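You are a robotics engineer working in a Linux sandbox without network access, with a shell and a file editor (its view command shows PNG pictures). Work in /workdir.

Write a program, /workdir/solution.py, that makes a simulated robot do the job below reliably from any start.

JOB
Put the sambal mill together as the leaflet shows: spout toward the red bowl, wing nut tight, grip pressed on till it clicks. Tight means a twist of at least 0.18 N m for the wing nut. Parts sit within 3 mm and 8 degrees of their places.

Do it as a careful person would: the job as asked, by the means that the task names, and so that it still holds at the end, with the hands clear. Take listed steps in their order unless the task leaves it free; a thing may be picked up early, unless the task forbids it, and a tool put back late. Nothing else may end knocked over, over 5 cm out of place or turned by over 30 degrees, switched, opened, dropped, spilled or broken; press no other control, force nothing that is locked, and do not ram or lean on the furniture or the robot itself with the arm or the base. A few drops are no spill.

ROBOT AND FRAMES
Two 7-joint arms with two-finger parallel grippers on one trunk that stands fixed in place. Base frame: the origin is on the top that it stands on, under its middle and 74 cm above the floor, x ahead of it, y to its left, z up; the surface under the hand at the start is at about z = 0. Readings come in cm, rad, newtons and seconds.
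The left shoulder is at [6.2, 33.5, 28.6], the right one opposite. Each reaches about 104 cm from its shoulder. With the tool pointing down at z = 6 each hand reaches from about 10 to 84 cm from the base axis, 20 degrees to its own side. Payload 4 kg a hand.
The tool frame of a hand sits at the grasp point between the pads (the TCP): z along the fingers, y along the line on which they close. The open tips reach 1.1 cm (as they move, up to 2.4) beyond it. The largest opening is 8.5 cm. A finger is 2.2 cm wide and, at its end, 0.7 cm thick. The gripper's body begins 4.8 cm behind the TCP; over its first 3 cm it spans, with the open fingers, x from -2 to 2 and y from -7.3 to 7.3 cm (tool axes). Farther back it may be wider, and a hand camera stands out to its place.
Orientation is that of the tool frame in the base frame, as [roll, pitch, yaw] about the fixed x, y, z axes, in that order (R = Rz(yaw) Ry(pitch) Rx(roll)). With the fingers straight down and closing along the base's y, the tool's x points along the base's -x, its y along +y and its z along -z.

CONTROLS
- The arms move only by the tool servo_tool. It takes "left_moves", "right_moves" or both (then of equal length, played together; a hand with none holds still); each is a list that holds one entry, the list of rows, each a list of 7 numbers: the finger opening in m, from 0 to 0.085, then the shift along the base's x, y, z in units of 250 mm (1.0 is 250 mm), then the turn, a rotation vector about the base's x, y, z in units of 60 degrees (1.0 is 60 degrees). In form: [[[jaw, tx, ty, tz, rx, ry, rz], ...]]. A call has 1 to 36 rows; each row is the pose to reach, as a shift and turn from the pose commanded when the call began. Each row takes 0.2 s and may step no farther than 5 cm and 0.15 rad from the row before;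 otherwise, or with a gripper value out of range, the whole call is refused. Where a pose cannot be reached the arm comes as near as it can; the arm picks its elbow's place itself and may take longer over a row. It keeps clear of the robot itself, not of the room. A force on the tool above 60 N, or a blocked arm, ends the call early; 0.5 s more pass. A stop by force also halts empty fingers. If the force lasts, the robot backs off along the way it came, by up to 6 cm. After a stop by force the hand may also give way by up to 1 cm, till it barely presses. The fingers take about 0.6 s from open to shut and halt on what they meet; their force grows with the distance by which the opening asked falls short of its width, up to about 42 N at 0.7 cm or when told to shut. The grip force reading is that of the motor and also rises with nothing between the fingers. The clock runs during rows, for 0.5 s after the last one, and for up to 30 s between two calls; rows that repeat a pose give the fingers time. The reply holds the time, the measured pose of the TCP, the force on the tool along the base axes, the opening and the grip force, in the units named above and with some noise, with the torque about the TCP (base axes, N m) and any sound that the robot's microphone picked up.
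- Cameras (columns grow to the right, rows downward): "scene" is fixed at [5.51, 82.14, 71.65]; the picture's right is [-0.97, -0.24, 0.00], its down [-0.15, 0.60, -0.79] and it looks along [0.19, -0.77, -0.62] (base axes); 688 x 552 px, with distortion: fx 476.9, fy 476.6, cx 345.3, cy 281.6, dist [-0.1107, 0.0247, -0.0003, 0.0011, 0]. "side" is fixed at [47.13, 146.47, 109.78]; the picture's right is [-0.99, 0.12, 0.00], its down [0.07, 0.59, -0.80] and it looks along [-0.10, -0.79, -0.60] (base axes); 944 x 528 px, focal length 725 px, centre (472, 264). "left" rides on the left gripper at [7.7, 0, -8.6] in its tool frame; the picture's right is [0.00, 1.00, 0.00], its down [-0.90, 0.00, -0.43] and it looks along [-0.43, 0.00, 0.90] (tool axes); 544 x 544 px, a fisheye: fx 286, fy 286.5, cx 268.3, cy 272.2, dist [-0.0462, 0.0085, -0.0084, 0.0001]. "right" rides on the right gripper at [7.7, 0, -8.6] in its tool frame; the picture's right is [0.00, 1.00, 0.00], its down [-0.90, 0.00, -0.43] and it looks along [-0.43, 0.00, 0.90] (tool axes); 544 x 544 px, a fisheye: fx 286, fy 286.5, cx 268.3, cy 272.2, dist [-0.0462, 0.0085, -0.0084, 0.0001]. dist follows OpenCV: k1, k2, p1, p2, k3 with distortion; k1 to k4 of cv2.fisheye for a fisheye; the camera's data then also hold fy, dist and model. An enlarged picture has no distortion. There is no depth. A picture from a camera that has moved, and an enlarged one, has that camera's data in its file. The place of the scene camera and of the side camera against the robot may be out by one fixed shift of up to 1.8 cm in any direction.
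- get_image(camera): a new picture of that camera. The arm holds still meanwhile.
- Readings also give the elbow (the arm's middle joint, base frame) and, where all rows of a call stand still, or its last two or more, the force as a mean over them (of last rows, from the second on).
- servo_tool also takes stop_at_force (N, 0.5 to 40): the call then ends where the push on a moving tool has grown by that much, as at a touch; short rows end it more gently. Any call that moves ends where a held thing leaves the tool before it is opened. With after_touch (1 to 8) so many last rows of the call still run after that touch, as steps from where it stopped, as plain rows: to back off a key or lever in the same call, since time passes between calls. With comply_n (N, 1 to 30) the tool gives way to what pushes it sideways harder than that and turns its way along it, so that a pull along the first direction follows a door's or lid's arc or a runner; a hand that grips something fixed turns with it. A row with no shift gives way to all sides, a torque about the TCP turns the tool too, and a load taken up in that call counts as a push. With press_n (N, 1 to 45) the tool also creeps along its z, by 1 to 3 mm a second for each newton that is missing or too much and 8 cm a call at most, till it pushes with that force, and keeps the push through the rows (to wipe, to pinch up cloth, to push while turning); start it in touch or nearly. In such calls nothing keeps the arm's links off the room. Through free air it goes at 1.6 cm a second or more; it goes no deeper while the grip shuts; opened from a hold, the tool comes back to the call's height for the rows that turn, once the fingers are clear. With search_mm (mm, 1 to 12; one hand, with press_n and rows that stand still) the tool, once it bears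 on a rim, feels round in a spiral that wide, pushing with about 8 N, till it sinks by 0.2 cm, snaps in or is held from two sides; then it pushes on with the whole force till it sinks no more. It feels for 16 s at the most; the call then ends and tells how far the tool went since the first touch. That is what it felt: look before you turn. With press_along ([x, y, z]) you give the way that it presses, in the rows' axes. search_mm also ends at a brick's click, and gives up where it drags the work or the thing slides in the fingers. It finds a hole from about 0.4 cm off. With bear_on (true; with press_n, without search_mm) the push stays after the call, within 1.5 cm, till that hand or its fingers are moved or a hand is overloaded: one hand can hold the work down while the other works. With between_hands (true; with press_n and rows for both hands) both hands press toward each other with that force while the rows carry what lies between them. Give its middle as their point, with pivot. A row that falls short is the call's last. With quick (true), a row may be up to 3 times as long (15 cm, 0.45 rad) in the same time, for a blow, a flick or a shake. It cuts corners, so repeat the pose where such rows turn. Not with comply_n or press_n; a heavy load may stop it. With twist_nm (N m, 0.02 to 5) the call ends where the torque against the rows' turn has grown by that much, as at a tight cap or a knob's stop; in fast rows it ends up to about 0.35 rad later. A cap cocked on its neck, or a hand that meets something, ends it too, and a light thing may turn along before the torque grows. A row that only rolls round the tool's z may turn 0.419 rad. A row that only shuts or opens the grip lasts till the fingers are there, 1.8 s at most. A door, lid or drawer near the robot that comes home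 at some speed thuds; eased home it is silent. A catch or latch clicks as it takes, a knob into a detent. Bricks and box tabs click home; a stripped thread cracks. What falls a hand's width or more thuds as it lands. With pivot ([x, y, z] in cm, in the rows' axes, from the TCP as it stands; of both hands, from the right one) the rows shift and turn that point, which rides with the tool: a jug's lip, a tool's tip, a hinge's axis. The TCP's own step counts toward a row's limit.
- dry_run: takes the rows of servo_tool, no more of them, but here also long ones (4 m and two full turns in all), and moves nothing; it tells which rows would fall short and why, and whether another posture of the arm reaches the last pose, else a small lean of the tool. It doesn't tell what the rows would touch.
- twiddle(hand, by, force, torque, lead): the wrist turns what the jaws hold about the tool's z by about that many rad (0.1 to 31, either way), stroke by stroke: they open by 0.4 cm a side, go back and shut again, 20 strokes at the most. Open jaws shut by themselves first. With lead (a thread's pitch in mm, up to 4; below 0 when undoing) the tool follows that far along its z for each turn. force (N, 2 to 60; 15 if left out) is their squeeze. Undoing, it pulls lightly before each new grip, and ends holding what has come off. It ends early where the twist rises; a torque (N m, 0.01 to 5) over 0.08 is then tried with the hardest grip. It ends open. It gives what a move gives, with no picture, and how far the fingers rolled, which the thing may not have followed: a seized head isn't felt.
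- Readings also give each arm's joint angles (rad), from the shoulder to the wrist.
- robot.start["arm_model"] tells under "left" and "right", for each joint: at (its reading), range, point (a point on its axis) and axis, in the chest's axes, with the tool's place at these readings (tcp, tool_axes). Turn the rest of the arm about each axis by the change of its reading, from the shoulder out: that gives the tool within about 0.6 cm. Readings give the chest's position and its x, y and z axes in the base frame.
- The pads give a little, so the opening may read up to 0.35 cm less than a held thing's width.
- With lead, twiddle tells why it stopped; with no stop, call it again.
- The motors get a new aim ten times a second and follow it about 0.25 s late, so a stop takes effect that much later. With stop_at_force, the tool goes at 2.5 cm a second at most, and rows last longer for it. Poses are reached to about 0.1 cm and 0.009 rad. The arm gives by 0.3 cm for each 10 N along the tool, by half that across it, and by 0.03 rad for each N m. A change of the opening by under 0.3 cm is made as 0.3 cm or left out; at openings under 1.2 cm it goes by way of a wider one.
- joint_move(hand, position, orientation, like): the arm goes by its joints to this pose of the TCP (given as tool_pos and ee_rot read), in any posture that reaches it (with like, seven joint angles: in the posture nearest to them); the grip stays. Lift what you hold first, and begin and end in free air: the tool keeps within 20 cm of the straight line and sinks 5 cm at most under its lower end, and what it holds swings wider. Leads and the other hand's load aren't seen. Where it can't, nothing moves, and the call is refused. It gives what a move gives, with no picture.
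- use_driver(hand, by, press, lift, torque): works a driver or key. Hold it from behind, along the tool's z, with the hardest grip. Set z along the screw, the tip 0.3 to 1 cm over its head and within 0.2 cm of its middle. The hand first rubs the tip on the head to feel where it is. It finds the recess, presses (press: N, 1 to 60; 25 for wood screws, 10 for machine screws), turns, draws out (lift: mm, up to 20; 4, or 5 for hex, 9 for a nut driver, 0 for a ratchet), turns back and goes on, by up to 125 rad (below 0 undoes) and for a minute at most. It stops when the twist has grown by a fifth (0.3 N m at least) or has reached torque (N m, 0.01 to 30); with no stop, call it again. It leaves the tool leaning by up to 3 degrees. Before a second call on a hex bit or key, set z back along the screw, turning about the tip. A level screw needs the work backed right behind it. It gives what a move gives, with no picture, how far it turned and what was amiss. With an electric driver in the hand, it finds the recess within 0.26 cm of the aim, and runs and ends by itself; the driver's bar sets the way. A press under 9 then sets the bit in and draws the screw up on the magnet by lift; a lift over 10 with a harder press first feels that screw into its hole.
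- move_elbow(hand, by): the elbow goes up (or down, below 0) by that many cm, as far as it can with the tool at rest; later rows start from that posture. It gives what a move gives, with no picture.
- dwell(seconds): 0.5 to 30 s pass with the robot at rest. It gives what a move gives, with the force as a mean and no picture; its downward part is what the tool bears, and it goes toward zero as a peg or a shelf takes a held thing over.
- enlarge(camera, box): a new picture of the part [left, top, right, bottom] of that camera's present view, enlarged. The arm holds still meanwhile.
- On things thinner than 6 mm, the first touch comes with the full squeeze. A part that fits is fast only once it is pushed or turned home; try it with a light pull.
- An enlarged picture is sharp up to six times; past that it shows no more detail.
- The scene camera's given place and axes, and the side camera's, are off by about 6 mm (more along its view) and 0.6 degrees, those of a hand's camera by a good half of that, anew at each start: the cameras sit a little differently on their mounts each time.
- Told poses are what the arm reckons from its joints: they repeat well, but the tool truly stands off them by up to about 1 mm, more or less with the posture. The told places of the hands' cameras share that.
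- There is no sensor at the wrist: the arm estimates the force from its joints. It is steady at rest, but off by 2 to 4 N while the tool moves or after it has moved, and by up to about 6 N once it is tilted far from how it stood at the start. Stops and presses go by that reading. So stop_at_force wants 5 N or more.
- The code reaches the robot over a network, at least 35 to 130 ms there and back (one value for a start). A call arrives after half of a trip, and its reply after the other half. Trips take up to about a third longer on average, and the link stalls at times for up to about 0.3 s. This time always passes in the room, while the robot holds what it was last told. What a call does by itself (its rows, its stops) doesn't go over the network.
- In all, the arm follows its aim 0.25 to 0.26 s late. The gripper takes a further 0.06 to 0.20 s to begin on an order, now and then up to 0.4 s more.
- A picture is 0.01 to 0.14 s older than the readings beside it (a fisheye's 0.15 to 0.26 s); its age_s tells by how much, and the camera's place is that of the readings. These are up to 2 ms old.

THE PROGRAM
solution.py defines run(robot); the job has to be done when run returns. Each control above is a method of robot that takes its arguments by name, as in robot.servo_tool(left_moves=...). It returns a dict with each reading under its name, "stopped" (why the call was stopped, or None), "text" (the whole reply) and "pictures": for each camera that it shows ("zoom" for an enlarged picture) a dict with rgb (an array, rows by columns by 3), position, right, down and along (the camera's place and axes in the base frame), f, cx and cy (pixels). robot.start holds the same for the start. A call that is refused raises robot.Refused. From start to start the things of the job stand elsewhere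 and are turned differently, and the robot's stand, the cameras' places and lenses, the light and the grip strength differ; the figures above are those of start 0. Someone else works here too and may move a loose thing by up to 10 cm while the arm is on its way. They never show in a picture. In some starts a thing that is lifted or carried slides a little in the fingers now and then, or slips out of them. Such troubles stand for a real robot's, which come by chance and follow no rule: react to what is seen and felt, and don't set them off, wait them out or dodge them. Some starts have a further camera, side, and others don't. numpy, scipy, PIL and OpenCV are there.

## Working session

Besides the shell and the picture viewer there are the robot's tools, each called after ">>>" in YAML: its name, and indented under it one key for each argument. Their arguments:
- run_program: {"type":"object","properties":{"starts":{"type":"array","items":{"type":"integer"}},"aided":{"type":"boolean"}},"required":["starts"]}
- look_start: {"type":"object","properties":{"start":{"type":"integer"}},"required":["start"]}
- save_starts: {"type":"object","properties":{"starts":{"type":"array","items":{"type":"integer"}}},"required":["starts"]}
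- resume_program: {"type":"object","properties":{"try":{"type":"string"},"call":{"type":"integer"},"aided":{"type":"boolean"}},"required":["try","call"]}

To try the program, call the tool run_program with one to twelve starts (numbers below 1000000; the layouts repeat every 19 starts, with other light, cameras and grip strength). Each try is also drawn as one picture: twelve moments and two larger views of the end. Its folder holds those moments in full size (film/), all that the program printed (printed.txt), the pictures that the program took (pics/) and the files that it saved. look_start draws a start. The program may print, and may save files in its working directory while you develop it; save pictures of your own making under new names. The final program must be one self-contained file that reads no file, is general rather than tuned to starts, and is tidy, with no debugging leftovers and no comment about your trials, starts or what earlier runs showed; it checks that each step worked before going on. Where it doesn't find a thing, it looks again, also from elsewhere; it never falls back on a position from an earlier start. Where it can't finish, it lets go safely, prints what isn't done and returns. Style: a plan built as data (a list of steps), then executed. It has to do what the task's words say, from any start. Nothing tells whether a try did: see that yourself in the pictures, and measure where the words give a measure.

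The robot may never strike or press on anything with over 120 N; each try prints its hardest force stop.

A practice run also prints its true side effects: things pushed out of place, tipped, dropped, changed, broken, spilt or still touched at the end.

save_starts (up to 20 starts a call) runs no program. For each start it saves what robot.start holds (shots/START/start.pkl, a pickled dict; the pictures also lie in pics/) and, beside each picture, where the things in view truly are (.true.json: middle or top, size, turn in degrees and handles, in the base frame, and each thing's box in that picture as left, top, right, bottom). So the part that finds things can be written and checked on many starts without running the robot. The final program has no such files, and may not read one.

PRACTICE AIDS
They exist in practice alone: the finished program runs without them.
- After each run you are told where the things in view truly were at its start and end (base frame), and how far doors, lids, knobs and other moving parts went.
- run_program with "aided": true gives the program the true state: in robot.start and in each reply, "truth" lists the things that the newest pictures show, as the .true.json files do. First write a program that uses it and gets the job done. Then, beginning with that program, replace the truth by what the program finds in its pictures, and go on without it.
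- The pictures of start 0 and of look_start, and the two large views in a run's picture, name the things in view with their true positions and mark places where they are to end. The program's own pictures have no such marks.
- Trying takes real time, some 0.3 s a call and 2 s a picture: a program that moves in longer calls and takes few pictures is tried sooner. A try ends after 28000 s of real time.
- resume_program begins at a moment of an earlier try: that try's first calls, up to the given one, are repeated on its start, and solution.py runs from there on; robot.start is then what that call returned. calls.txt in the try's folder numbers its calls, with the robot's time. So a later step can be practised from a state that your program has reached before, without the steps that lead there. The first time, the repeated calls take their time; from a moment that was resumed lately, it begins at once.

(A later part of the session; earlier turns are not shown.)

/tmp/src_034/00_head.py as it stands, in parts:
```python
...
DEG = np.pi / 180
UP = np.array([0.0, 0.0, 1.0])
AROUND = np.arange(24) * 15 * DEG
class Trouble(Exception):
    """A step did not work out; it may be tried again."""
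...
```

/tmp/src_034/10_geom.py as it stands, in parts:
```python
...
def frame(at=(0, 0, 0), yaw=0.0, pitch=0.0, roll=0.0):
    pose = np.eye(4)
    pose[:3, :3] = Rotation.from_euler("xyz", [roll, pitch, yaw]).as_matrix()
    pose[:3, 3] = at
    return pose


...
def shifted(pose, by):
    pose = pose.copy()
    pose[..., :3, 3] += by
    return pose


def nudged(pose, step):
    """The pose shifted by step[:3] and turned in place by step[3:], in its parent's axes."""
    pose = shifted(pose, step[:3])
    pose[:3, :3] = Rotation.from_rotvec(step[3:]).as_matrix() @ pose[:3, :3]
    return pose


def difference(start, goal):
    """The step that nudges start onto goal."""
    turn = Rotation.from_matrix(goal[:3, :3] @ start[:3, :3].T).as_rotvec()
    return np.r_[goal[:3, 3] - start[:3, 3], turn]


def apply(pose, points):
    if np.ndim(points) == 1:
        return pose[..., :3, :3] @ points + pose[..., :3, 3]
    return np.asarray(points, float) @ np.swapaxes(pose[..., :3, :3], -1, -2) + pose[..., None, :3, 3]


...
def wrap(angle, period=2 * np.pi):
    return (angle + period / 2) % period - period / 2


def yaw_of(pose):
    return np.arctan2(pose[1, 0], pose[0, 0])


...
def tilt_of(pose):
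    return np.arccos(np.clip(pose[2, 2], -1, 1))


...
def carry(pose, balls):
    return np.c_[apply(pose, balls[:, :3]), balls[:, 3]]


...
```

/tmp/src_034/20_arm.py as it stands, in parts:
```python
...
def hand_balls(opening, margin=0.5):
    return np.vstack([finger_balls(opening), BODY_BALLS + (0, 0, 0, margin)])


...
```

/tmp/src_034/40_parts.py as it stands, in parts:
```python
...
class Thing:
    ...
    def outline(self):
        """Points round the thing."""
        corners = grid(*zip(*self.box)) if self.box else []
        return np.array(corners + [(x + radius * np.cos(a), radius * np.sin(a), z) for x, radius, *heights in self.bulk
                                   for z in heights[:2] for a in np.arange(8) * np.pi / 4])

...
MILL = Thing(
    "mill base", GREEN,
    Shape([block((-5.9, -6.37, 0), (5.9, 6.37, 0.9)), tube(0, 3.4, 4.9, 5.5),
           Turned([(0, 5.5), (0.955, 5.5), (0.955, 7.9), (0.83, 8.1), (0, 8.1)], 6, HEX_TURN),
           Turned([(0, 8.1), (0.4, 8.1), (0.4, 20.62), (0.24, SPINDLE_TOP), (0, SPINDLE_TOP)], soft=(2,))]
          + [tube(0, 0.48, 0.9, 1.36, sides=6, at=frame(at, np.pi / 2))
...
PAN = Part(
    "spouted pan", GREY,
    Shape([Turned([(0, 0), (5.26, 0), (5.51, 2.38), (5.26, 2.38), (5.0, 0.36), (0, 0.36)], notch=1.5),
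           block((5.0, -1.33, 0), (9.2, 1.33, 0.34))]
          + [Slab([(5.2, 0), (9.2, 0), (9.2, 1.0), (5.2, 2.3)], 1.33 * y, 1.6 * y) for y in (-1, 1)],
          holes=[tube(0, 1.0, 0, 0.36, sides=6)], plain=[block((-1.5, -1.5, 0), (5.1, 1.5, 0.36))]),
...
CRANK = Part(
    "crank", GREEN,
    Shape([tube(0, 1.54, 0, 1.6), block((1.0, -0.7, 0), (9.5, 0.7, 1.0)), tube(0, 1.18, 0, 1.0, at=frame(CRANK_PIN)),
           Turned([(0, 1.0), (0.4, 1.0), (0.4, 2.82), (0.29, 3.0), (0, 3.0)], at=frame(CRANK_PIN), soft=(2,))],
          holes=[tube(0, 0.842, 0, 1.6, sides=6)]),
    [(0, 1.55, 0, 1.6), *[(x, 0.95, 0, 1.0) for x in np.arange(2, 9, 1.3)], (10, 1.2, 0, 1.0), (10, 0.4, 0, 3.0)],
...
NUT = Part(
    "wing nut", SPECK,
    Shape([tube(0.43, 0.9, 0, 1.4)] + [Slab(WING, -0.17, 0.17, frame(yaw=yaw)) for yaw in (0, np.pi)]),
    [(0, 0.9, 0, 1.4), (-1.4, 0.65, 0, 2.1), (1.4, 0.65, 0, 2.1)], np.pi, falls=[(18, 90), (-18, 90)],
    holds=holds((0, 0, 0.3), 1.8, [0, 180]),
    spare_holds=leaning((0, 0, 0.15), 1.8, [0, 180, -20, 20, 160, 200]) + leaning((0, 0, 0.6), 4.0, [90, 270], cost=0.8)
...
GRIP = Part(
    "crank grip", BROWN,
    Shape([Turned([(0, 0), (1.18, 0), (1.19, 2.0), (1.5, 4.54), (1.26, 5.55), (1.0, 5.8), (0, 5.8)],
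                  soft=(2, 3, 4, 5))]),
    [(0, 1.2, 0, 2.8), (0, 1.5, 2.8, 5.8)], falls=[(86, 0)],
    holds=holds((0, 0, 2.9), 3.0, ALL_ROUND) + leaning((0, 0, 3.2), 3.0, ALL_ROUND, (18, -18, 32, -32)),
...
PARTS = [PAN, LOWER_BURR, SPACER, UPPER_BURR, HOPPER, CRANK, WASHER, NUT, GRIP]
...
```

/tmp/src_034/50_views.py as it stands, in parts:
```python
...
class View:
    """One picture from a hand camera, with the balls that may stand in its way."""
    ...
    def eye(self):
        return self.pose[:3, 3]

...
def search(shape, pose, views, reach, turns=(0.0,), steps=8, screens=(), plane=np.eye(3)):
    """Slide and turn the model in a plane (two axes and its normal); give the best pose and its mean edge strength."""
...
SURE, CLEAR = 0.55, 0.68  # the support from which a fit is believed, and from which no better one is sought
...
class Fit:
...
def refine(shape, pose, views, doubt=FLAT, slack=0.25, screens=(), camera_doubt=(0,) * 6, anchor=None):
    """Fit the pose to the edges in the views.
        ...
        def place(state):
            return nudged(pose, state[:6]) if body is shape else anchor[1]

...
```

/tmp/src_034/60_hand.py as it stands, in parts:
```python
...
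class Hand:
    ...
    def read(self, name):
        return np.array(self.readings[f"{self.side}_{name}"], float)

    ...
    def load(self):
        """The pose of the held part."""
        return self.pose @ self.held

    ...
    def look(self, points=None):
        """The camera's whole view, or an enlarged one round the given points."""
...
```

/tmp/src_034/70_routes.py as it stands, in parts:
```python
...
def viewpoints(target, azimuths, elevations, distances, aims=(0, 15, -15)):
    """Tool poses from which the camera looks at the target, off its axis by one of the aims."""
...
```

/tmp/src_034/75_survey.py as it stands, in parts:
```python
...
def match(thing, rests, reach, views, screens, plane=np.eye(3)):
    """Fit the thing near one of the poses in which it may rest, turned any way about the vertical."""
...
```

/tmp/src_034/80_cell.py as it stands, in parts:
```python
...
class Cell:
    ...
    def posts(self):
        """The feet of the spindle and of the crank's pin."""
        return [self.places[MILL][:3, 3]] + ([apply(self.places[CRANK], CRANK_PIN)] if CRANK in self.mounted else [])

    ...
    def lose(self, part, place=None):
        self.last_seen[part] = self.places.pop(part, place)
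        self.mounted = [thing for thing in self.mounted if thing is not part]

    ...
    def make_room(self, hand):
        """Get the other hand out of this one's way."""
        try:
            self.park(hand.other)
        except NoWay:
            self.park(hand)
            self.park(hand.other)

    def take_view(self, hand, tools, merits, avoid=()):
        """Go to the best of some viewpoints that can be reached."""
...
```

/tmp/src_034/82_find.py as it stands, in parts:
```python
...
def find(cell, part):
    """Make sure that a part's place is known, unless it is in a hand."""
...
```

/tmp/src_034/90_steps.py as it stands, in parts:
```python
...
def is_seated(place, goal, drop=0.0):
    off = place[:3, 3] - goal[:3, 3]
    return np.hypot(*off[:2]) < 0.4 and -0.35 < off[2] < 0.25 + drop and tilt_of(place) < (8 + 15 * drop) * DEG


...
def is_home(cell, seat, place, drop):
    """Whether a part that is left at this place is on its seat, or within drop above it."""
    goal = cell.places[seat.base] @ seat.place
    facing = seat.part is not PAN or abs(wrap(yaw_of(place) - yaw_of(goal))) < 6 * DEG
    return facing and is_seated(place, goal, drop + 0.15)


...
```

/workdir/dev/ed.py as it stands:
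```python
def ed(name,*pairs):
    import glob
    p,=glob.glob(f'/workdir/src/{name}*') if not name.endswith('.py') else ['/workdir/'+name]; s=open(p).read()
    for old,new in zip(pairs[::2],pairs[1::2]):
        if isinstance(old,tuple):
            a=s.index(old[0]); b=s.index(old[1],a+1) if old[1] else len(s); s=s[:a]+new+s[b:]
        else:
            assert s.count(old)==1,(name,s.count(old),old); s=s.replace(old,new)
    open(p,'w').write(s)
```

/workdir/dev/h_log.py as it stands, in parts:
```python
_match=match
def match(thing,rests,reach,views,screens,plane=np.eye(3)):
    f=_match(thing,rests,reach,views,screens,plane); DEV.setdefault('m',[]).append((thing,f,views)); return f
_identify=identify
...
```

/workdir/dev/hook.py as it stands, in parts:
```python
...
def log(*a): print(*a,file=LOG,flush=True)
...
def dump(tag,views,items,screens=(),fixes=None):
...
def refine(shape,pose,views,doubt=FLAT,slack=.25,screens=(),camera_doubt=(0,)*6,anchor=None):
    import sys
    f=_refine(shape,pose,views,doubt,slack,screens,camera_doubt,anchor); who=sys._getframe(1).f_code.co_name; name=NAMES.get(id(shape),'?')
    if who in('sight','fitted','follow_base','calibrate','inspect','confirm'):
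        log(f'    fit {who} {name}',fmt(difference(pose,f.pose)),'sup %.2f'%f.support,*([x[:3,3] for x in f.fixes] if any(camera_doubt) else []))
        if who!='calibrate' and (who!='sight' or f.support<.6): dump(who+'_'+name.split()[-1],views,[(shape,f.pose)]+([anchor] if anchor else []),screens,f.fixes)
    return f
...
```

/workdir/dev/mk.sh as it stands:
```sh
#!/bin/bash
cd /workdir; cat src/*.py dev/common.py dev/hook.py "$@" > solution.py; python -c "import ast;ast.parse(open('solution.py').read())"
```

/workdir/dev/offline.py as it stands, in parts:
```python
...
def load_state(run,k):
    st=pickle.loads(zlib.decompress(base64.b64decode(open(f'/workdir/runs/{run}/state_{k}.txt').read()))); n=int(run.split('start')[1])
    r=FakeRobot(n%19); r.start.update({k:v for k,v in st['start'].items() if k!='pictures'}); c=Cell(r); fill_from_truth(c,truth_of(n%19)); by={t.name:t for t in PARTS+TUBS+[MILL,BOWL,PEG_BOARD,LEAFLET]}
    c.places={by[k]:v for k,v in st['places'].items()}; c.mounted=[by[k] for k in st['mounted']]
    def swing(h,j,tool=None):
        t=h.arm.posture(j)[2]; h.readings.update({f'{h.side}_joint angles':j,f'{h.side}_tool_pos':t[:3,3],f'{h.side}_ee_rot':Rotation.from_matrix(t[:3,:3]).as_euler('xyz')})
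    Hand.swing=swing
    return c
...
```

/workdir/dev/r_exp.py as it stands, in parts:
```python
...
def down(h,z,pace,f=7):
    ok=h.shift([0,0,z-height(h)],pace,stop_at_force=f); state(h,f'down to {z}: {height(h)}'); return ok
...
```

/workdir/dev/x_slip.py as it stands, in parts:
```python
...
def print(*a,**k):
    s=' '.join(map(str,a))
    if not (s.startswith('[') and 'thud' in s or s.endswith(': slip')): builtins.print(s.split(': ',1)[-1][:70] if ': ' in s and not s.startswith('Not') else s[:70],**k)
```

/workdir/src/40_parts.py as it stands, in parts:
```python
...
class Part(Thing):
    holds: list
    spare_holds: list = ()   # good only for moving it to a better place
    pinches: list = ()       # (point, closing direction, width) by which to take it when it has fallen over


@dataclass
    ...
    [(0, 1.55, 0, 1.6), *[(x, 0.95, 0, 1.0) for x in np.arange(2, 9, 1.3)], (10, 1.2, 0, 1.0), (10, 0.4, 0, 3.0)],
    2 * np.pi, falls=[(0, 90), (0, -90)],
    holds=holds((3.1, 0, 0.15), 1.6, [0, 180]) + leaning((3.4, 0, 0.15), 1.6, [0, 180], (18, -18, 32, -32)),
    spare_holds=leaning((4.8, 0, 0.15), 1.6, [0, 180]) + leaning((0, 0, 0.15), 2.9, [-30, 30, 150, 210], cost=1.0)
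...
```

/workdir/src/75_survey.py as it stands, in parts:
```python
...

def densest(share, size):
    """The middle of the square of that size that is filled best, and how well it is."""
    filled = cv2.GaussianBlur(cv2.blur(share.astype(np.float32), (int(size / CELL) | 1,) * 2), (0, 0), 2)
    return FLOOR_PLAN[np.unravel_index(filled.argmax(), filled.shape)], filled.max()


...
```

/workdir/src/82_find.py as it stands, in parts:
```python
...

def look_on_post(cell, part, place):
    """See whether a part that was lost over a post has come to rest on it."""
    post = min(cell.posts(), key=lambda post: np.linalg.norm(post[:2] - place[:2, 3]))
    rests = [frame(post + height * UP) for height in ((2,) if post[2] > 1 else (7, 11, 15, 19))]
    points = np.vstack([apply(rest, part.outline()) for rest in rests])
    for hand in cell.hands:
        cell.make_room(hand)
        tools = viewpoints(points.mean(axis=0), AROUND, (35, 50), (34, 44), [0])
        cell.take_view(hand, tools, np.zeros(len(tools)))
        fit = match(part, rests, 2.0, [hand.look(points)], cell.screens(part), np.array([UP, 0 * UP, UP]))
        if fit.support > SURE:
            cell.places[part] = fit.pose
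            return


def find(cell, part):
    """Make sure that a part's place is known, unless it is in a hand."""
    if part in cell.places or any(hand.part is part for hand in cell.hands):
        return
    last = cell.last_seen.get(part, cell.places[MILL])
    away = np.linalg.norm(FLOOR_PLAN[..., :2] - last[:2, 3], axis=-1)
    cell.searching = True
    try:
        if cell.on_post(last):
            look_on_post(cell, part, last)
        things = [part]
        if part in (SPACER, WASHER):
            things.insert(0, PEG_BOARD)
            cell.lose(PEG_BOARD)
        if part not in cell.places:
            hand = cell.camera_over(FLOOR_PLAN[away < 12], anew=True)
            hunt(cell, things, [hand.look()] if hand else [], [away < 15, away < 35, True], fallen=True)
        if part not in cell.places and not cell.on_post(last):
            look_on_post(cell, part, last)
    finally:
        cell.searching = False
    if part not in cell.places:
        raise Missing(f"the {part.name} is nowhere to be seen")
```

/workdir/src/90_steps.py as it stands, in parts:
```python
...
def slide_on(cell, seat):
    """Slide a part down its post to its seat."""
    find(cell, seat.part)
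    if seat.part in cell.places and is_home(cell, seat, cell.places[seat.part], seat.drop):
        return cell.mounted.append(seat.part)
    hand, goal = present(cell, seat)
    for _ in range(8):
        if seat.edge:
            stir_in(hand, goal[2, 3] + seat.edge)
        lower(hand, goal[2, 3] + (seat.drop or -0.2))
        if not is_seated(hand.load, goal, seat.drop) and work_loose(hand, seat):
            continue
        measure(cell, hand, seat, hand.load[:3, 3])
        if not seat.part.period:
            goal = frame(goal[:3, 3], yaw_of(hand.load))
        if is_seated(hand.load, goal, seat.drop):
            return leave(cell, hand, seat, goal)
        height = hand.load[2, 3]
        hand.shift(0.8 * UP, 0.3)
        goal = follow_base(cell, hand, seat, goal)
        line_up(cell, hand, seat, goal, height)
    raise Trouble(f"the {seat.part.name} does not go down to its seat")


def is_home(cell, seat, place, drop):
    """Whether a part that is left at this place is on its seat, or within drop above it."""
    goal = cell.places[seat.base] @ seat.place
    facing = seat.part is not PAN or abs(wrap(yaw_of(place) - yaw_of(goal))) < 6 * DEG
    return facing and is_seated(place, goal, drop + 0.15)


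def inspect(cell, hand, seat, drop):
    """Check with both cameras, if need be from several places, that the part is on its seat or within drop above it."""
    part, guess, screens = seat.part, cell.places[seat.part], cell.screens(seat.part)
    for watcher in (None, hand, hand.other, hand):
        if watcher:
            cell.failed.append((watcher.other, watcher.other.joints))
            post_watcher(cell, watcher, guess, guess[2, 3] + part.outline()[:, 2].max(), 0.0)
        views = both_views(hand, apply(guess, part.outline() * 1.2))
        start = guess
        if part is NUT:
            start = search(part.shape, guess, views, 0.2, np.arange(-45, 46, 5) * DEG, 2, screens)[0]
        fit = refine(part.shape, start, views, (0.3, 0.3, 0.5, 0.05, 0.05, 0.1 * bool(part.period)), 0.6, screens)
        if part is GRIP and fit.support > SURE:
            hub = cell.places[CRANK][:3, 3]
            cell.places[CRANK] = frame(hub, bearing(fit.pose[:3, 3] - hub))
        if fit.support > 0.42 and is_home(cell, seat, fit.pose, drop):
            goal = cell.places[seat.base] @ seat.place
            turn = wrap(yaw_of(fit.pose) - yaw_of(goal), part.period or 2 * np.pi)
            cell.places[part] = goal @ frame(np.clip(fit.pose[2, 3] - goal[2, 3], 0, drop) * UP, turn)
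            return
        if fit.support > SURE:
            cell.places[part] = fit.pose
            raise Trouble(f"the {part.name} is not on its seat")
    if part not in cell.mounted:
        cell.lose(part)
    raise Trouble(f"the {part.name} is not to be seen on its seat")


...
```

View /tmp/a.png

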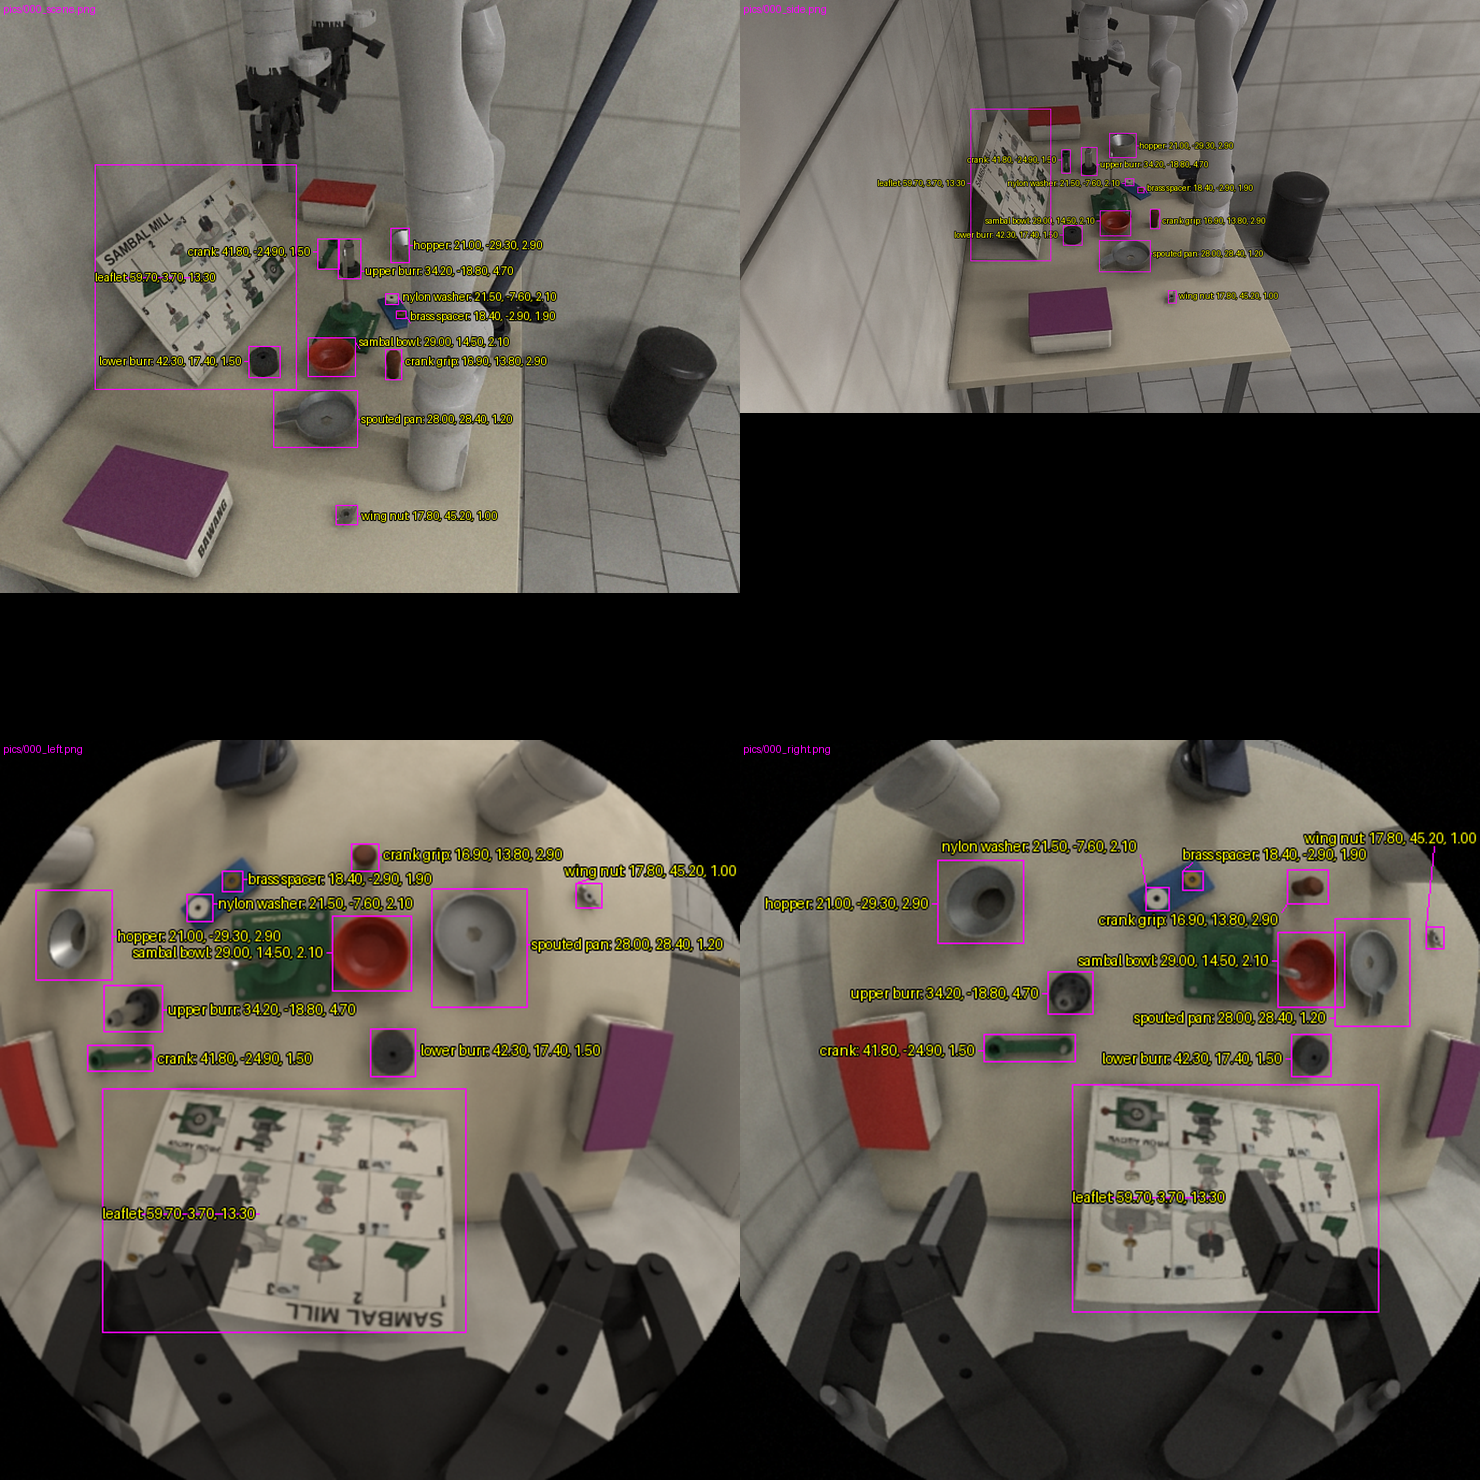

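```bash
cd /workdir; python - <<'E'
exec(open('/workdir/dev/ed.py').read())
ed('40','''    pinches: list = ()       # (point, closing direction, width) by which to take it when it has fallen over
''','''    pinches: list = ()       # (point, closing direction, width) by which to take it when it has fallen over
    sag: float = 0.0         # how far its x end hangs down while it sits loosely on a post
''','''    2 * np.pi, falls=[(0, 90), (0, -90)],
''','''    2 * np.pi, falls=[(0, 90), (0, -90)], sag=4.5 * DEG,
''')
ed('82',('def look_on_post','def find('),'''def fit_on_post(part, guess, views, screens):
    """Fit a part that sits loosely on a post, where it may have turned or sagged."""
    starts = [guess]
    if part.period:
        turns = np.arange(-15, 16) * min(0.25 / np.linalg.norm(part.outline()[:, :2], axis=1).max(), 3 * DEG)
        starts += [search(part.shape, guess @ frame(2 * sag * UP, pitch=sag), views, 0.2, turns, 2, screens)[0]
                   for sag in {0, part.sag}]
    doubt = (0.3, 0.3, 0.5, 0.05, 0.05, 0.1 * bool(part.period))
    return max((refine(part.shape, start, views, doubt, 0.6, screens) for start in starts), key=lambda fit: fit.support)


def look_on_post(cell, part, place):
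    """See whether a part that was lost over a post has come to rest on it."""
    post = min(cell.posts(), key=lambda post: np.linalg.norm(post[:2] - place[:2, 3]))
    rests = [frame(post + height * UP, pitch=part.sag) for height in ((2,) if post[2] > 1 else (7, 11, 15, 19))]
    points = np.vstack([apply(nudged(rest, np.r_[np.zeros(5), turn]), part.outline())
                        for rest in rests for turn in AROUND[::3]])
    screens = cell.screens(part)
    for hand in cell.hands:
        cell.make_room(hand)
        tools = viewpoints(points.mean(axis=0), AROUND, (35, 50), (34, 44), [0])
        cell.take_view(hand, tools, np.zeros(len(tools)))
        views = [hand.look(points)]
        fit = match(part, rests, 2.0, views, screens, np.array([UP, 0 * UP, UP]))
        if fit.support > SURE:
            cell.places[part] = fit.pose
            return


''')
ed('90',('''        start = guess
        if part is NUT:''','''        if part is GRIP and'''),'''        fit = fit_on_post(part, guess, views, screens)
''')
E
cat > dev/t_inspect.py <<'E'
exec(open('/workdir/dev/offline.py').read())
import re,os
def picture_map(d):
    calls=[int(l.split()[0]) for l in open(d+'/calls.txt') if re.search('enlarge|get_image',l)]
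    files=[f for f in sorted(glob.glob(d+'/pics/*.png')) if not os.path.basename(f).startswith('000')]
    assert len(calls)==len(files),(d,len(calls),len(files)); return dict(zip(calls,files))
def load_pic(f):
    p=json.load(open(f[:-4]+'.json')); p['rgb']=cv2.imread(f)[...,::-1].copy(); return p
def inspections(d):
    L=open(d+'/log.txt').read().split('\n'); pm=picture_map(d); w={'l':8.5,'r':8.5}; pos={}; n=0; k=-1; out=[]
    for i,l in enumerate(L):
        m=re.match(r'\[(\d+) \S+ ([lr]) .*?\[([-\d. ]+)\] .* w (\S+)',l)
        if m: n=int(m[1]); w[m[2]]=float(m[4]); pos[m[2]]=np.array(m[3].split(),float)
        m=re.match(r'\s+fit inspect (.*?) \[.*sup (\S+)',l)
        if m:
            k=int(next(x for x in L[i:] if x.startswith('STATE')).split()[1])
            out.append((m[1],float(m[2]),k,[pm[c] for c in sorted(pm) if c>n][:2],dict(w),dict(pos)))
    return out
def views_of(c,files,w,pos):
    pics=[load_pic(f) for f in files]; vs=[]
    tools=[View(p,c.hands[0].lens,8.5).tool for p in pics]
    first=int(np.linalg.norm(tools[0][:3,3]-pos['r'])<np.linalg.norm(tools[0][:3,3]-pos['l']))
    for j,p in enumerate(pics):
        s=(first+j)%2; vs.append(View(p,c.hands[s].lens,w['lr'[s]],[carry(tools[1-j],hand_balls(w['lr'[1-s]],0.1))]))
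    return vs
if __name__=='__main__':
  for d in sorted(glob.glob('/workdir/runs/'+sys.argv[1]+'_*')):
    run=os.path.basename(d); row=[]
    for name,sup,k,files,w,pos in inspections(d):
        if name not in sys.argv[2:]: continue
        c=load_state(run,k); st=pickle.loads(zlib.decompress(base64.b64decode(open(f'{d}/state_{k}.txt').read())))
        for h,f in zip(c.hands,st['fix']): h.lens.fix=f
        part=next(p for p in PARTS if p.name==name); guess=c.places[part]
        if part is CRANK: guess=frame(guess[:3,3],yaw_of(c.places[MILL])-88*DEG)
        t0=time.process_time(); fit=fit_on_post(part,guess,views_of(c,files,w,pos),c.screens(part))
        row.append(f'{name.split()[-1]} {sup}->{fit.support:.2f} {difference(guess,fit.pose)[:3]} tilt{tilt_of(fit.pose)/DEG:.0f} turn{wrap(yaw_of(fit.pose)-yaw_of(guess))/DEG:.0f} {time.process_time()-t0:.0f}s')
    print(run,' | '.join(row),flush=True)
E
(python dev/t_inspect.py 031 crank > /tmp/o1 2>&1 &  python dev/t_inspect.py 033 crank > /tmp/o2 2>&1; wait); cat /tmp/o1 /tmp/o2
```

```text
031_start68 crank 0.4->0.67 [ 0.01 -0.12  0.01] tilt5 turn-3 14s | crank 0.65->0.65 [-0.01  0.07  0.21] tilt5 turn-3 17s
031_start69 crank 0.41->0.76 [-0.04  0.01  0.11] tilt5 turn5 11s | crank 0.74->0.75 [-0.04  0.02  0.15] tilt5 turn5 13s
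031_start71 crank 0.72->0.73 [-0.04 -0.03  0.12] tilt5 turn-2 9s
031_start75 crank 0.61->0.78 [-0.1  -0.06  0.18] tilt5 turn-1 10s
031_start79 crank 0.68->0.72 [0.01 0.01 0.14] tilt5 turn-5 13s
031_start81 crank 0.76->0.77 [ 0.01 -0.02  0.11] tilt4 turn-2 13s
031_start82 crank 0.4->0.76 [0.07 0.07 0.15] tilt4 turn-3 10s | crank 0.63->0.83 [0.04 0.04 0.08] tilt4 turn-3 9s
031_start83 crank 0.8->0.80 [ 0.03 -0.03  0.11] tilt4 turn-2 9s
031_start85 crank 0.76->0.76 [ 0.1  -0.07  0.15] tilt5 turn-2 8s
031_start87 crank 0.7->0.71 [-0.07  0.04  0.09] tilt5 turn1 12s
031_start89 crank 0.76->0.76 [0.16 0.04 0.09] tilt4 turn-1 11s
031_start91 crank 0.77->0.78 [ 0.   -0.03  0.26] tilt5 turn1 12s
033_start100 crank 0.73->0.75 [0.03 0.02 0.16] tilt5 turn-4 13s
033_start102 crank 0.44->0.78 [-0.06 -0.    0.15] tilt5 turn-2 13s
033_start103 crank 0.76->0.77 [-0.02 -0.07  0.17] tilt5 turn-2 15s
033_start105 crank 0.63->0.64 [-0.09 -0.25  0.07] tilt4 turn-0 11s
033_start106 crank 0.71->0.71 [-0.02  0.04  0.21] tilt1 turn-0 10s
033_start108 crank 0.79->0.79 [0.05 0.01 0.12] tilt4 turn-3 12s
033_start110 crank 0.72->0.72 [ 0.21  0.1  -0.04] tilt4 turn-1 12s
033_start111 crank 0.77->0.77 [-0.07 -0.05  0.11] tilt5 turn-1 9s
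033_start113 crank 0.8->0.79 [0.04 0.   0.14] tilt4 turn-2 8s
033_start96 crank 0.55->0.76 [0.11 0.05 0.09] tilt5 turn-2 9s
033_start97 crank 0.78->0.78 [-0.03 -0.1   0.07] tilt5 turn-3 10s
033_start98 crank 0.77->0.78 [ 0.1  -0.07  0.09] tilt4 turn2 8s
```

```bash
cd /workdir; python - <<'E'
exec(open('/workdir/dev/ed.py').read())
ed('75',('def match(','def densest'),'''def match(thing, rests, reach, views, screens, threaded=False):
    """Fit the thing near one of the poses in which it may rest, turned any way about the vertical.

    It may be off by reach across the table or, if it is threaded on a post, up or down.
    """
    plane = np.array([UP, 0 * UP, UP]) if threaded else np.eye(3)
    found = []
    for rest in rests:
        points = apply(rest, thing.outline())
        middle = rest[:3, 3] if threaded else (points.min(axis=0) + points.max(axis=0)) / 2
        tipped = rest[2, 2] < 0.99
        period = 2 * np.pi if tipped else thing.period
        for turn in np.linspace(0, period, 1 + int(period * np.abs(points - middle)[:, :2].max() / 0.65), False):
            pose = frame(middle, turn) @ shifted(rest, -middle)
            found.append((*search(thing.shape, pose, views, reach, steps=int(np.clip(reach / 0.3, 4, 14)),
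                                  screens=screens, plane=plane), period))
    free = np.abs(plane[:2]).max(axis=0)
    fits = [refine(thing.shape, pose, views, np.r_[free, 0, 0, 0.2 * bool(period)], 0.5, screens)
            for pose, _, period in sorted(found, key=lambda one: one[1])[-4:]]
    return max(fits, key=lambda fit: fit.proof)


''')
ed('82',('def look_on_post','def find('),'''def look_on_post(cell, part, place):
    """See whether a part that was lost over a post has come to rest on it."""
    post = min(cell.posts(), key=lambda post: np.linalg.norm(post[:2] - place[:2, 3]))
    heights = (2,) if post[2] > 1 else (7, 11, 15, 19)
    rests = [frame(post + height * UP, pitch=sag) for height in heights for sag in {0, part.sag}]
    points = np.vstack([apply(frame(post + height * UP, turn), part.outline())
                        for height in heights for turn in AROUND[::3]])
    for hand in cell.hands:
        cell.make_room(hand)
        tools = viewpoints(points.mean(axis=0), AROUND, (35, 50), (34, 44), [0])
        cell.take_view(hand, tools, np.zeros(len(tools)))
        fit = match(part, rests, 2.0, [hand.look(points)], cell.screens(part), threaded=True)
        if fit.support > SURE:
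            cell.places[part] = fit.pose
            return


''')
ed('dev/h_log.py','''def match(thing,rests,reach,views,screens,plane=np.eye(3)):
    f=_match(thing,rests,reach,views,screens,plane); DEV.setdefault('m',[]).append((thing,f,views)); return f''','''def match(thing,rests,reach,views,screens,threaded=False):
    t0=time.process_time(); f=_match(thing,rests,reach,views,screens,threaded); DEV.setdefault('m',[]).append((thing,f,views))
    if threaded: log('  ONPOST',thing.name,f.pose[:3,3],'yaw %.0f tilt %.0f sup %.2f proof %.2f %.0fs'%(yaw_of(f.pose)/DEG,tilt_of(f.pose)/DEG,f.support,f.proof,time.process_time()-t0)); dump('post_'+thing.name.split()[-1],views,[(thing.shape,f.pose)],screens)
    return f''')
E
sed -i "s/if who in('sight','fitted','follow_base','calibrate','inspect','confirm')/if who=='<genexpr>' and sys._getframe(2).f_code.co_name=='fit_on_post': who='inspect'\n    if who in('sight','fitted','follow_base','calibrate','inspect','confirm')/" dev/hook.py
cat > dev/x_blind.py <<'E'
_inspect=inspect
def inspect(c,hand,seat,drop):
    _inspect(c,hand,seat,drop)
    if seat.part not in c.mounted and seat.part not in DEV.setdefault('blind',[]):
        DEV['blind'].append(seat.part); c.lose(seat.part); raise Trouble('FORCED not seen')
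E
python - <<'E'
import sys
sys.argv=['x']
exec(open('/workdir/dev/t_inspect.py').read().split("if __name__")[0])
d='/workdir/runs/033_start106'
for name,sup,k,files,w,pos in inspections(d):
    c=load_state('033_start106',k); st=pickle.loads(zlib.decompress(base64.b64decode(open(f'{d}/state_{k}.txt').read())))
    for h,f in zip(c.hands,st['fix']): h.lens.fix=f
    part=next(p for p in PARTS if p.name==name); g=c.places[part]; v=views_of(c,files,w,pos)
    fit=fit_on_post(part,g,v,c.screens(part))
    print(name,sup,'%.2f'%fit.support,difference(g,fit.pose)[:3],end=' | ')
    if part is not GRIP:
        post=c.places[MILL][:3,3]; rests=[frame(post+h*UP,pitch=s) for h in (7,11,15,19) for s in {0,part.sag}]; t0=time.process_time()
        f=match(part,rests,2.0,v[1:],c.screens(part),True); print('%.2f'%f.support,difference(g,f.pose)[:3],'%.0f'%(wrap(yaw_of(f.pose)-yaw_of(g),part.period or 1e-6)/DEG),'%.0fs'%(time.process_time()-t0),end='')
    print(flush=True)
E
```

```text
spouted pan 0.76 0.76 [-0.12 -0.07  0.07] | 0.82 [ 0.    0.   -0.07] 0 34s
lower burr 0.7 0.70 [-0.   -0.03  0.  ] | 0.80 [ 0.    0.   -0.16] 0 1s
brass spacer 0.7 0.71 [ 0.05 -0.11  0.  ] | 0.88 [ 0.   0.  -0.2] 0 0s
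upper burr 0.64 0.65 [-0.   -0.07 -0.02] | 0.60 [ 0.    0.   -0.04] -4 4s
hopper 0.89 0.89 [-0.09  0.08  0.01] | 0.42 [0.   0.   0.04] -0 2s
crank 0.71 0.71 [-0.02  0.04  0.21] | 0.63 [0.   0.   0.21] 2 47s
nylon washer 0.7 0.70 [-0.13 -0.09  0.1 ] | 0.40 [ 0.   0.  -0.9] -0 0s
wing nut 0.69 0.69 [-0.02 -0.01  0.14] | 0.38 [0.   0.   0.15] -4 2s
crank grip 0.88 0.88 [ 0. -0.  0.] | 
crank grip 0.9 0.90 [ 0.   -0.05  0.04] | 
```

```bash
cd /workdir; python - <<'E'
exec(open('/workdir/dev/ed.py').read())
ed('75','''    free = np.abs(plane[:2]).max(axis=0)
''','''    free = (0.1, 0.1, 1) if threaded else (1, 1, 0)
''')
ed('82','''            cell.places[part] = fit.pose
            return


def find(''','''            cell.places[part] = shifted(fit.pose, (post - fit.pose[:3, 3]) * (1, 1, 0))
            return


def find(''')
ed('90','''    if seat.part in cell.places and is_home(cell, seat, cell.places[seat.part], seat.drop):
''','''    if seat.part in cell.places and accept(cell, seat, cell.places[seat.part], seat.drop):
''',('def is_home','def inspect'),'''def accept(cell, seat, place, drop):
    """If a part that is seen at this place is on its seat, or within drop above it, note that; tell whether it is."""
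    part, goal = seat.part, cell.places[seat.base] @ seat.place
    turn = wrap(yaw_of(place) - yaw_of(goal), part.period or 2 * np.pi)
    if not is_seated(place, goal, drop + 0.15) or part is PAN and abs(turn) > 6 * DEG:
        return False
    cell.places[part] = goal @ frame(np.clip(place[2, 3] - goal[2, 3], 0, drop) * UP, turn)
    return True


''',('''        if fit.support > 0.42 and is_home''','''        if fit.support > SURE:
            cell.places[part] = fit.pose'''),'''        if fit.support > 0.42 and accept(cell, seat, fit.pose, drop):
            return
''')
E
grep -n "is_home" src/* dev/*.py; sed -n '/^def accept/,/^def leave/p' src/90*; cat src/*.py | awk 'length>120'; bash dev/mk.sh dev/x_blind.py dev/h_log.py
```

```text
def accept(cell, seat, place, drop):
    """If a part that is seen at this place is on its seat, or within drop above it, note that; tell whether it is."""
    part, goal = seat.part, cell.places[seat.base] @ seat.place
    turn = wrap(yaw_of(place) - yaw_of(goal), part.period or 2 * np.pi)
    if not is_seated(place, goal, drop + 0.15) or part is PAN and abs(turn) > 6 * DEG:
        return False
    cell.places[part] = goal @ frame(np.clip(place[2, 3] - goal[2, 3], 0, drop) * UP, turn)
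    return True


def inspect(cell, hand, seat, drop):
    """Check with both cameras, if need be from several places, that the part is on its seat or within drop above it."""
    part, guess, screens = seat.part, cell.places[seat.part], cell.screens(seat.part)
    for watcher in (None, hand, hand.other, hand):
        if watcher:
            cell.failed.append((watcher.other, watcher.other.joints))
            post_watcher(cell, watcher, guess, guess[2, 3] + part.outline()[:, 2].max(), 0.0)
        views = both_views(hand, apply(guess, part.outline() * 1.2))
        fit = fit_on_post(part, guess, views, screens)
        if part is GRIP and fit.support > SURE:
            hub = cell.places[CRANK][:3, 3]
            cell.places[CRANK] = frame(hub, bearing(fit.pose[:3, 3] - hub))
        if fit.support > 0.42 and accept(cell, seat, fit.pose, drop):
            return
        if fit.support > SURE:
            cell.places[part] = fit.pose
            raise Trouble(f"the {part.name} is not on its seat")
    if part not in cell.mounted:
        cell.lose(part)
    raise Trouble(f"the {part.name} is not to be seen on its seat")


def leave(cell, hand, seat, goal):
```

>>> run_program:
  starts: [1018,1019,1021,1024]
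  aided: true

```text
start 1018: the program ran to its end; ended at 1432 s after 578 calls; force stops 0; side effects: none; picture: runs/035_start1018/film.png
truly, at the start (base frame, cm): spouted pan middle [36.1, 18.2, 1.2], turned -89.0 degrees; lower burr middle [12.3, -4.8, 1.5], turned -85.0 degrees; brass spacer middle [20.5, -14.5, 1.9], turned -81.0 degrees; upper burr middle [9.9, -23.0, 4.7], turned 180.0 degrees; hopper middle [38.2, -36.2, 2.9], turned 37.0 degrees; crank middle [16.8, -43.4, 1.5], turned -166.0 degrees; nylon washer middle [21.4, -20.0, 2.1], turned -81.0 degrees; wing nut middle [9.7, 15.3, 1.0], turned 149.0 degrees; crank grip middle [8.2, 2.9, 2.9], turned -148.0 degrees; leaflet middle [55.1, -3.6, 13.3], turned -90.0 degrees; sambal bowl middle [24.0, 9.5, 2.1], turned 180.0 degrees; sealed chilli tub middle [40.0, -52.0, 4.0], turned -90.0 degrees
truly, at the end (base frame, cm): spouted pan middle [24.0, -0.1, 6.7], turned -90.0 degrees; lower burr middle [24.0, -2.1, 7.4], turned -91.0 degrees; brass spacer middle [24.0, -2.0, 8.9], turned -68.0 degrees; upper burr middle [24.0, -2.0, 13.9], turned -151.0 degrees; hopper middle [24.1, -2.0, 13.7], turned 155.0 degrees; crank middle [23.9, -7.0, 18.5], turned -92.0 degrees; nylon washer middle [24.0, -1.9, 19.0], turned -140.0 degrees; wing nut middle [24.0, -2.0, 20.5], turned -57.0 degrees; crank grip middle [23.7, -12.0, 20.9], turned 120.0 degrees; sealed shallot tub middle [40.0, 48.0, 4.0], turned -90.0 degrees; sealed chilli tub middle [40.0, -52.0, 4.0], turned -90.0 degrees
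pan on the boss, spout toward the bowl: FORCED not seen
lower burr on the boss: the lower burr is no longer where it was
lower burr on the boss: FORCED not seen
brass spacer in the lower burr: FORCED not seen
upper burr on the spacer: FORCED not seen
hopper on the upper burr: FORCED not seen
crank on the upper burr's hexagon: FORCED not seen
nylon washer on the crank: FORCED not seen
The wing nut bears a twist of 0.33 N m.
grip on the crank's pin: FORCED not seen
[567] heard: snap
The mill is assembled.

start 1019: the program ran to its end; ended at 1258 s after 568 calls; force stops 0; side effects: none; picture: runs/035_start1019/film.png
truly, at the start (base frame, cm): spouted pan middle [26.3, 28.4, 1.2], turned -11.0 degrees; lower burr middle [39.4, 2.5, 1.5], turned -14.0 degrees; brass spacer middle [20.6, -12.7, 1.9], turned -87.0 degrees; upper burr middle [-5.3, -12.4, 4.7], turned 170.0 degrees; hopper middle [25.3, -29.4, 2.9], turned 153.0 degrees; crank middle [14.4, -38.5, 1.5], turned -99.0 degrees; nylon washer middle [20.9, -18.2, 2.1], turned -87.0 degrees; wing nut middle [20.2, 44.9, 1.0], turned 85.0 degrees; crank grip middle [4.4, 23.2, 2.9], turned 110.0 degrees; leaflet middle [54.5, 1.8, 13.3], turned -89.0 degrees; sambal bowl middle [24.0, 14.5, 2.1], turned 180.0 degrees
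truly, at the end (base frame, cm): spouted pan middle [24.1, 4.9, 6.7], turned -91.0 degrees; lower burr middle [24.0, 3.0, 7.4], turned -30.0 degrees; brass spacer middle [24.0, 2.9, 8.9], turned -113.0 degrees; upper burr middle [24.0, 3.0, 13.9], turned -153.0 degrees; hopper middle [24.0, 2.9, 13.7], turned -59.0 degrees; crank middle [23.8, -1.9, 18.5], turned -93.0 degrees; nylon washer middle [24.1, 3.1, 19.0], turned 176.0 degrees; wing nut middle [24.0, 3.0, 20.5], turned -66.0 degrees; crank grip middle [23.5, -7.0, 20.9], turned 107.0 degrees; sealed chilli tub middle [40.0, -47.0, 4.0], turned -90.0 degrees; sealed shallot tub middle [40.0, 53.0, 4.0], turned -90.0 degrees
pan on the boss, spout toward the bowl: FORCED not seen
lower burr on the boss: FORCED not seen
brass spacer in the lower burr: FORCED not seen
upper burr on the spacer: the upper burr is no longer where it was
upper burr on the spacer: FORCED not seen
hopper on the upper burr: FORCED not seen
crank on the upper burr's hexagon: FORCED not seen
nylon washer on the crank: FORCED not seen
The wing nut bears a twist of 0.41 N m.
grip on the crank's pin: FORCED not seen
[559] heard: snap
The mill is assembled.

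start 1021: the program ran to its end; ended at 1369 s after 572 calls; force stops 0; side effects: none; picture: runs/035_start1021/film.png
truly, at the start (base frame, cm): spouted pan middle [33.6, 2.6, 1.2], turned -145.0 degrees; lower burr middle [8.5, 16.4, 1.5], turned 104.0 degrees; brass spacer middle [3.1, -13.1, 1.9], turned -127.0 degrees; upper burr middle [-17.7, -7.7, 4.7], turned 109.0 degrees; hopper middle [19.9, -10.6, 2.9], turned 143.0 degrees; crank middle [-17.3, -24.0, 1.5], turned 159.0 degrees; nylon washer middle [-0.2, -17.6, 2.1], turned -127.0 degrees; wing nut middle [39.5, 30.2, 1.0], turned -99.0 degrees; crank grip middle [41.4, 37.1, 2.9], turned -30.0 degrees; leaflet middle [44.5, -13.1, 13.3], turned -138.0 degrees; sealed shallot tub middle [62.2, 26.9, 4.0], turned -135.0 degrees; sambal bowl middle [23.7, 11.0, 2.1], turned 135.0 degrees
truly, at the end (base frame, cm): spouted pan middle [17.0, 4.1, 6.7], turned -136.0 degrees; lower burr middle [15.5, 2.9, 7.4], turned 45.0 degrees; brass spacer middle [15.5, 2.9, 8.9], turned -146.0 degrees; upper burr middle [15.5, 2.8, 13.9], turned 110.0 degrees; hopper middle [15.5, 2.8, 13.7], turned 96.0 degrees; crank middle [12.3, -1.0, 18.5], turned -131.0 degrees; nylon washer middle [15.6, 2.8, 19.0], turned 130.0 degrees; wing nut middle [15.6, 2.8, 20.5], turned 91.0 degrees; crank grip middle [9.0, -4.7, 20.9], turned -159.0 degrees; leaflet middle [44.5, -13.1, 13.3], turned -138.0 degrees
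pan on the boss, spout toward the bowl: the spouted pan is not properly in the fingers
pan on the boss, spout toward the bowl: FORCED not seen
lower burr on the boss: FORCED not seen
brass spacer in the lower burr: FORCED not seen
upper burr on the spacer: FORCED not seen
hopper on the upper burr: FORCED not seen
crank on the upper burr's hexagon: FORCED not seen
nylon washer on the crank: FORCED not seen
The wing nut bears a twist of 0.61 N m.
grip on the crank's pin: FORCED not seen
[563] heard: snap
The mill is assembled.

start 1024: the program ran to its end; ended at 1397 s after 604 calls; force stops 0; side effects: none; picture: runs/035_start1024/film.png
truly, at the start (base frame, cm): spouted pan middle [35.0, 29.1, 1.2], turned -176.0 degrees; lower burr middle [21.8, 34.2, 1.5], turned 22.0 degrees; brass spacer middle [24.3, -20.1, 1.9], turned -108.0 degrees; upper burr middle [38.2, 9.0, 4.7], turned -163.0 degrees; hopper middle [44.1, -30.7, 2.9], turned -112.0 degrees; crank middle [10.8, -4.2, 1.5], turned 70.0 degrees; nylon washer middle [22.6, -25.4, 2.1], turned -108.0 degrees; wing nut middle [12.7, 39.7, 1.0], turned -70.0 degrees; crank grip middle [10.0, 12.0, 2.9], turned -169.0 degrees; leaflet middle [56.6, 6.2, 13.3], turned -90.0 degrees; peg board middle [23.4, -22.8, 1.0], turned -108.0 degrees; sealed chilli tub middle [40.0, -52.0, 4.0], turned -90.0 degrees; sambal bowl middle [24.0, 9.5, 2.1], turned 180.0 degrees
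truly, at the end (base frame, cm): spouted pan middle [24.0, 0.0, 6.7], turned -90.0 degrees; lower burr middle [24.0, -2.0, 7.4], turned 25.0 degrees; brass spacer middle [24.0, -2.0, 8.9], turned -158.0 degrees; upper burr middle [24.0, -2.0, 13.9], turned -91.0 degrees; hopper middle [24.0, -2.0, 13.7], turned -83.0 degrees; crank middle [23.9, -7.0, 18.5], turned -92.0 degrees; nylon washer middle [24.1, -1.9, 19.0], turned -177.0 degrees; wing nut middle [24.0, -2.0, 20.5], turned 109.0 degrees; crank grip middle [23.7, -12.0, 20.9], turned 98.0 degrees; sealed shallot tub middle [40.0, 48.0, 4.0], turned -90.0 degrees; sealed chilli tub middle [40.0, -52.0, 4.0], turned -90.0 degrees
pan on the boss, spout toward the bowl: the spouted pan is no longer where it was
pan on the boss, spout toward the bowl: FORCED not seen
lower burr on the boss: FORCED not seen
brass spacer in the lower burr: FORCED not seen
upper burr on the spacer: FORCED not seen
hopper on the upper burr: FORCED not seen
crank on the upper burr's hexagon: FORCED not seen
nylon washer on the crank: FORCED not seen
wing nut started on the thread: the wing nut is not properly in the fingers
[410] heard: thud
wing nut started on the thread: the right arm was stopped: stopped (right hand): the held thing left the tool; the commanded pose is now the measured one
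The wing nut bears a twist of 0.39 N m.
grip on the crank's pin: FORCED not seen
[595] heard: snap
The mill is assembled.
```

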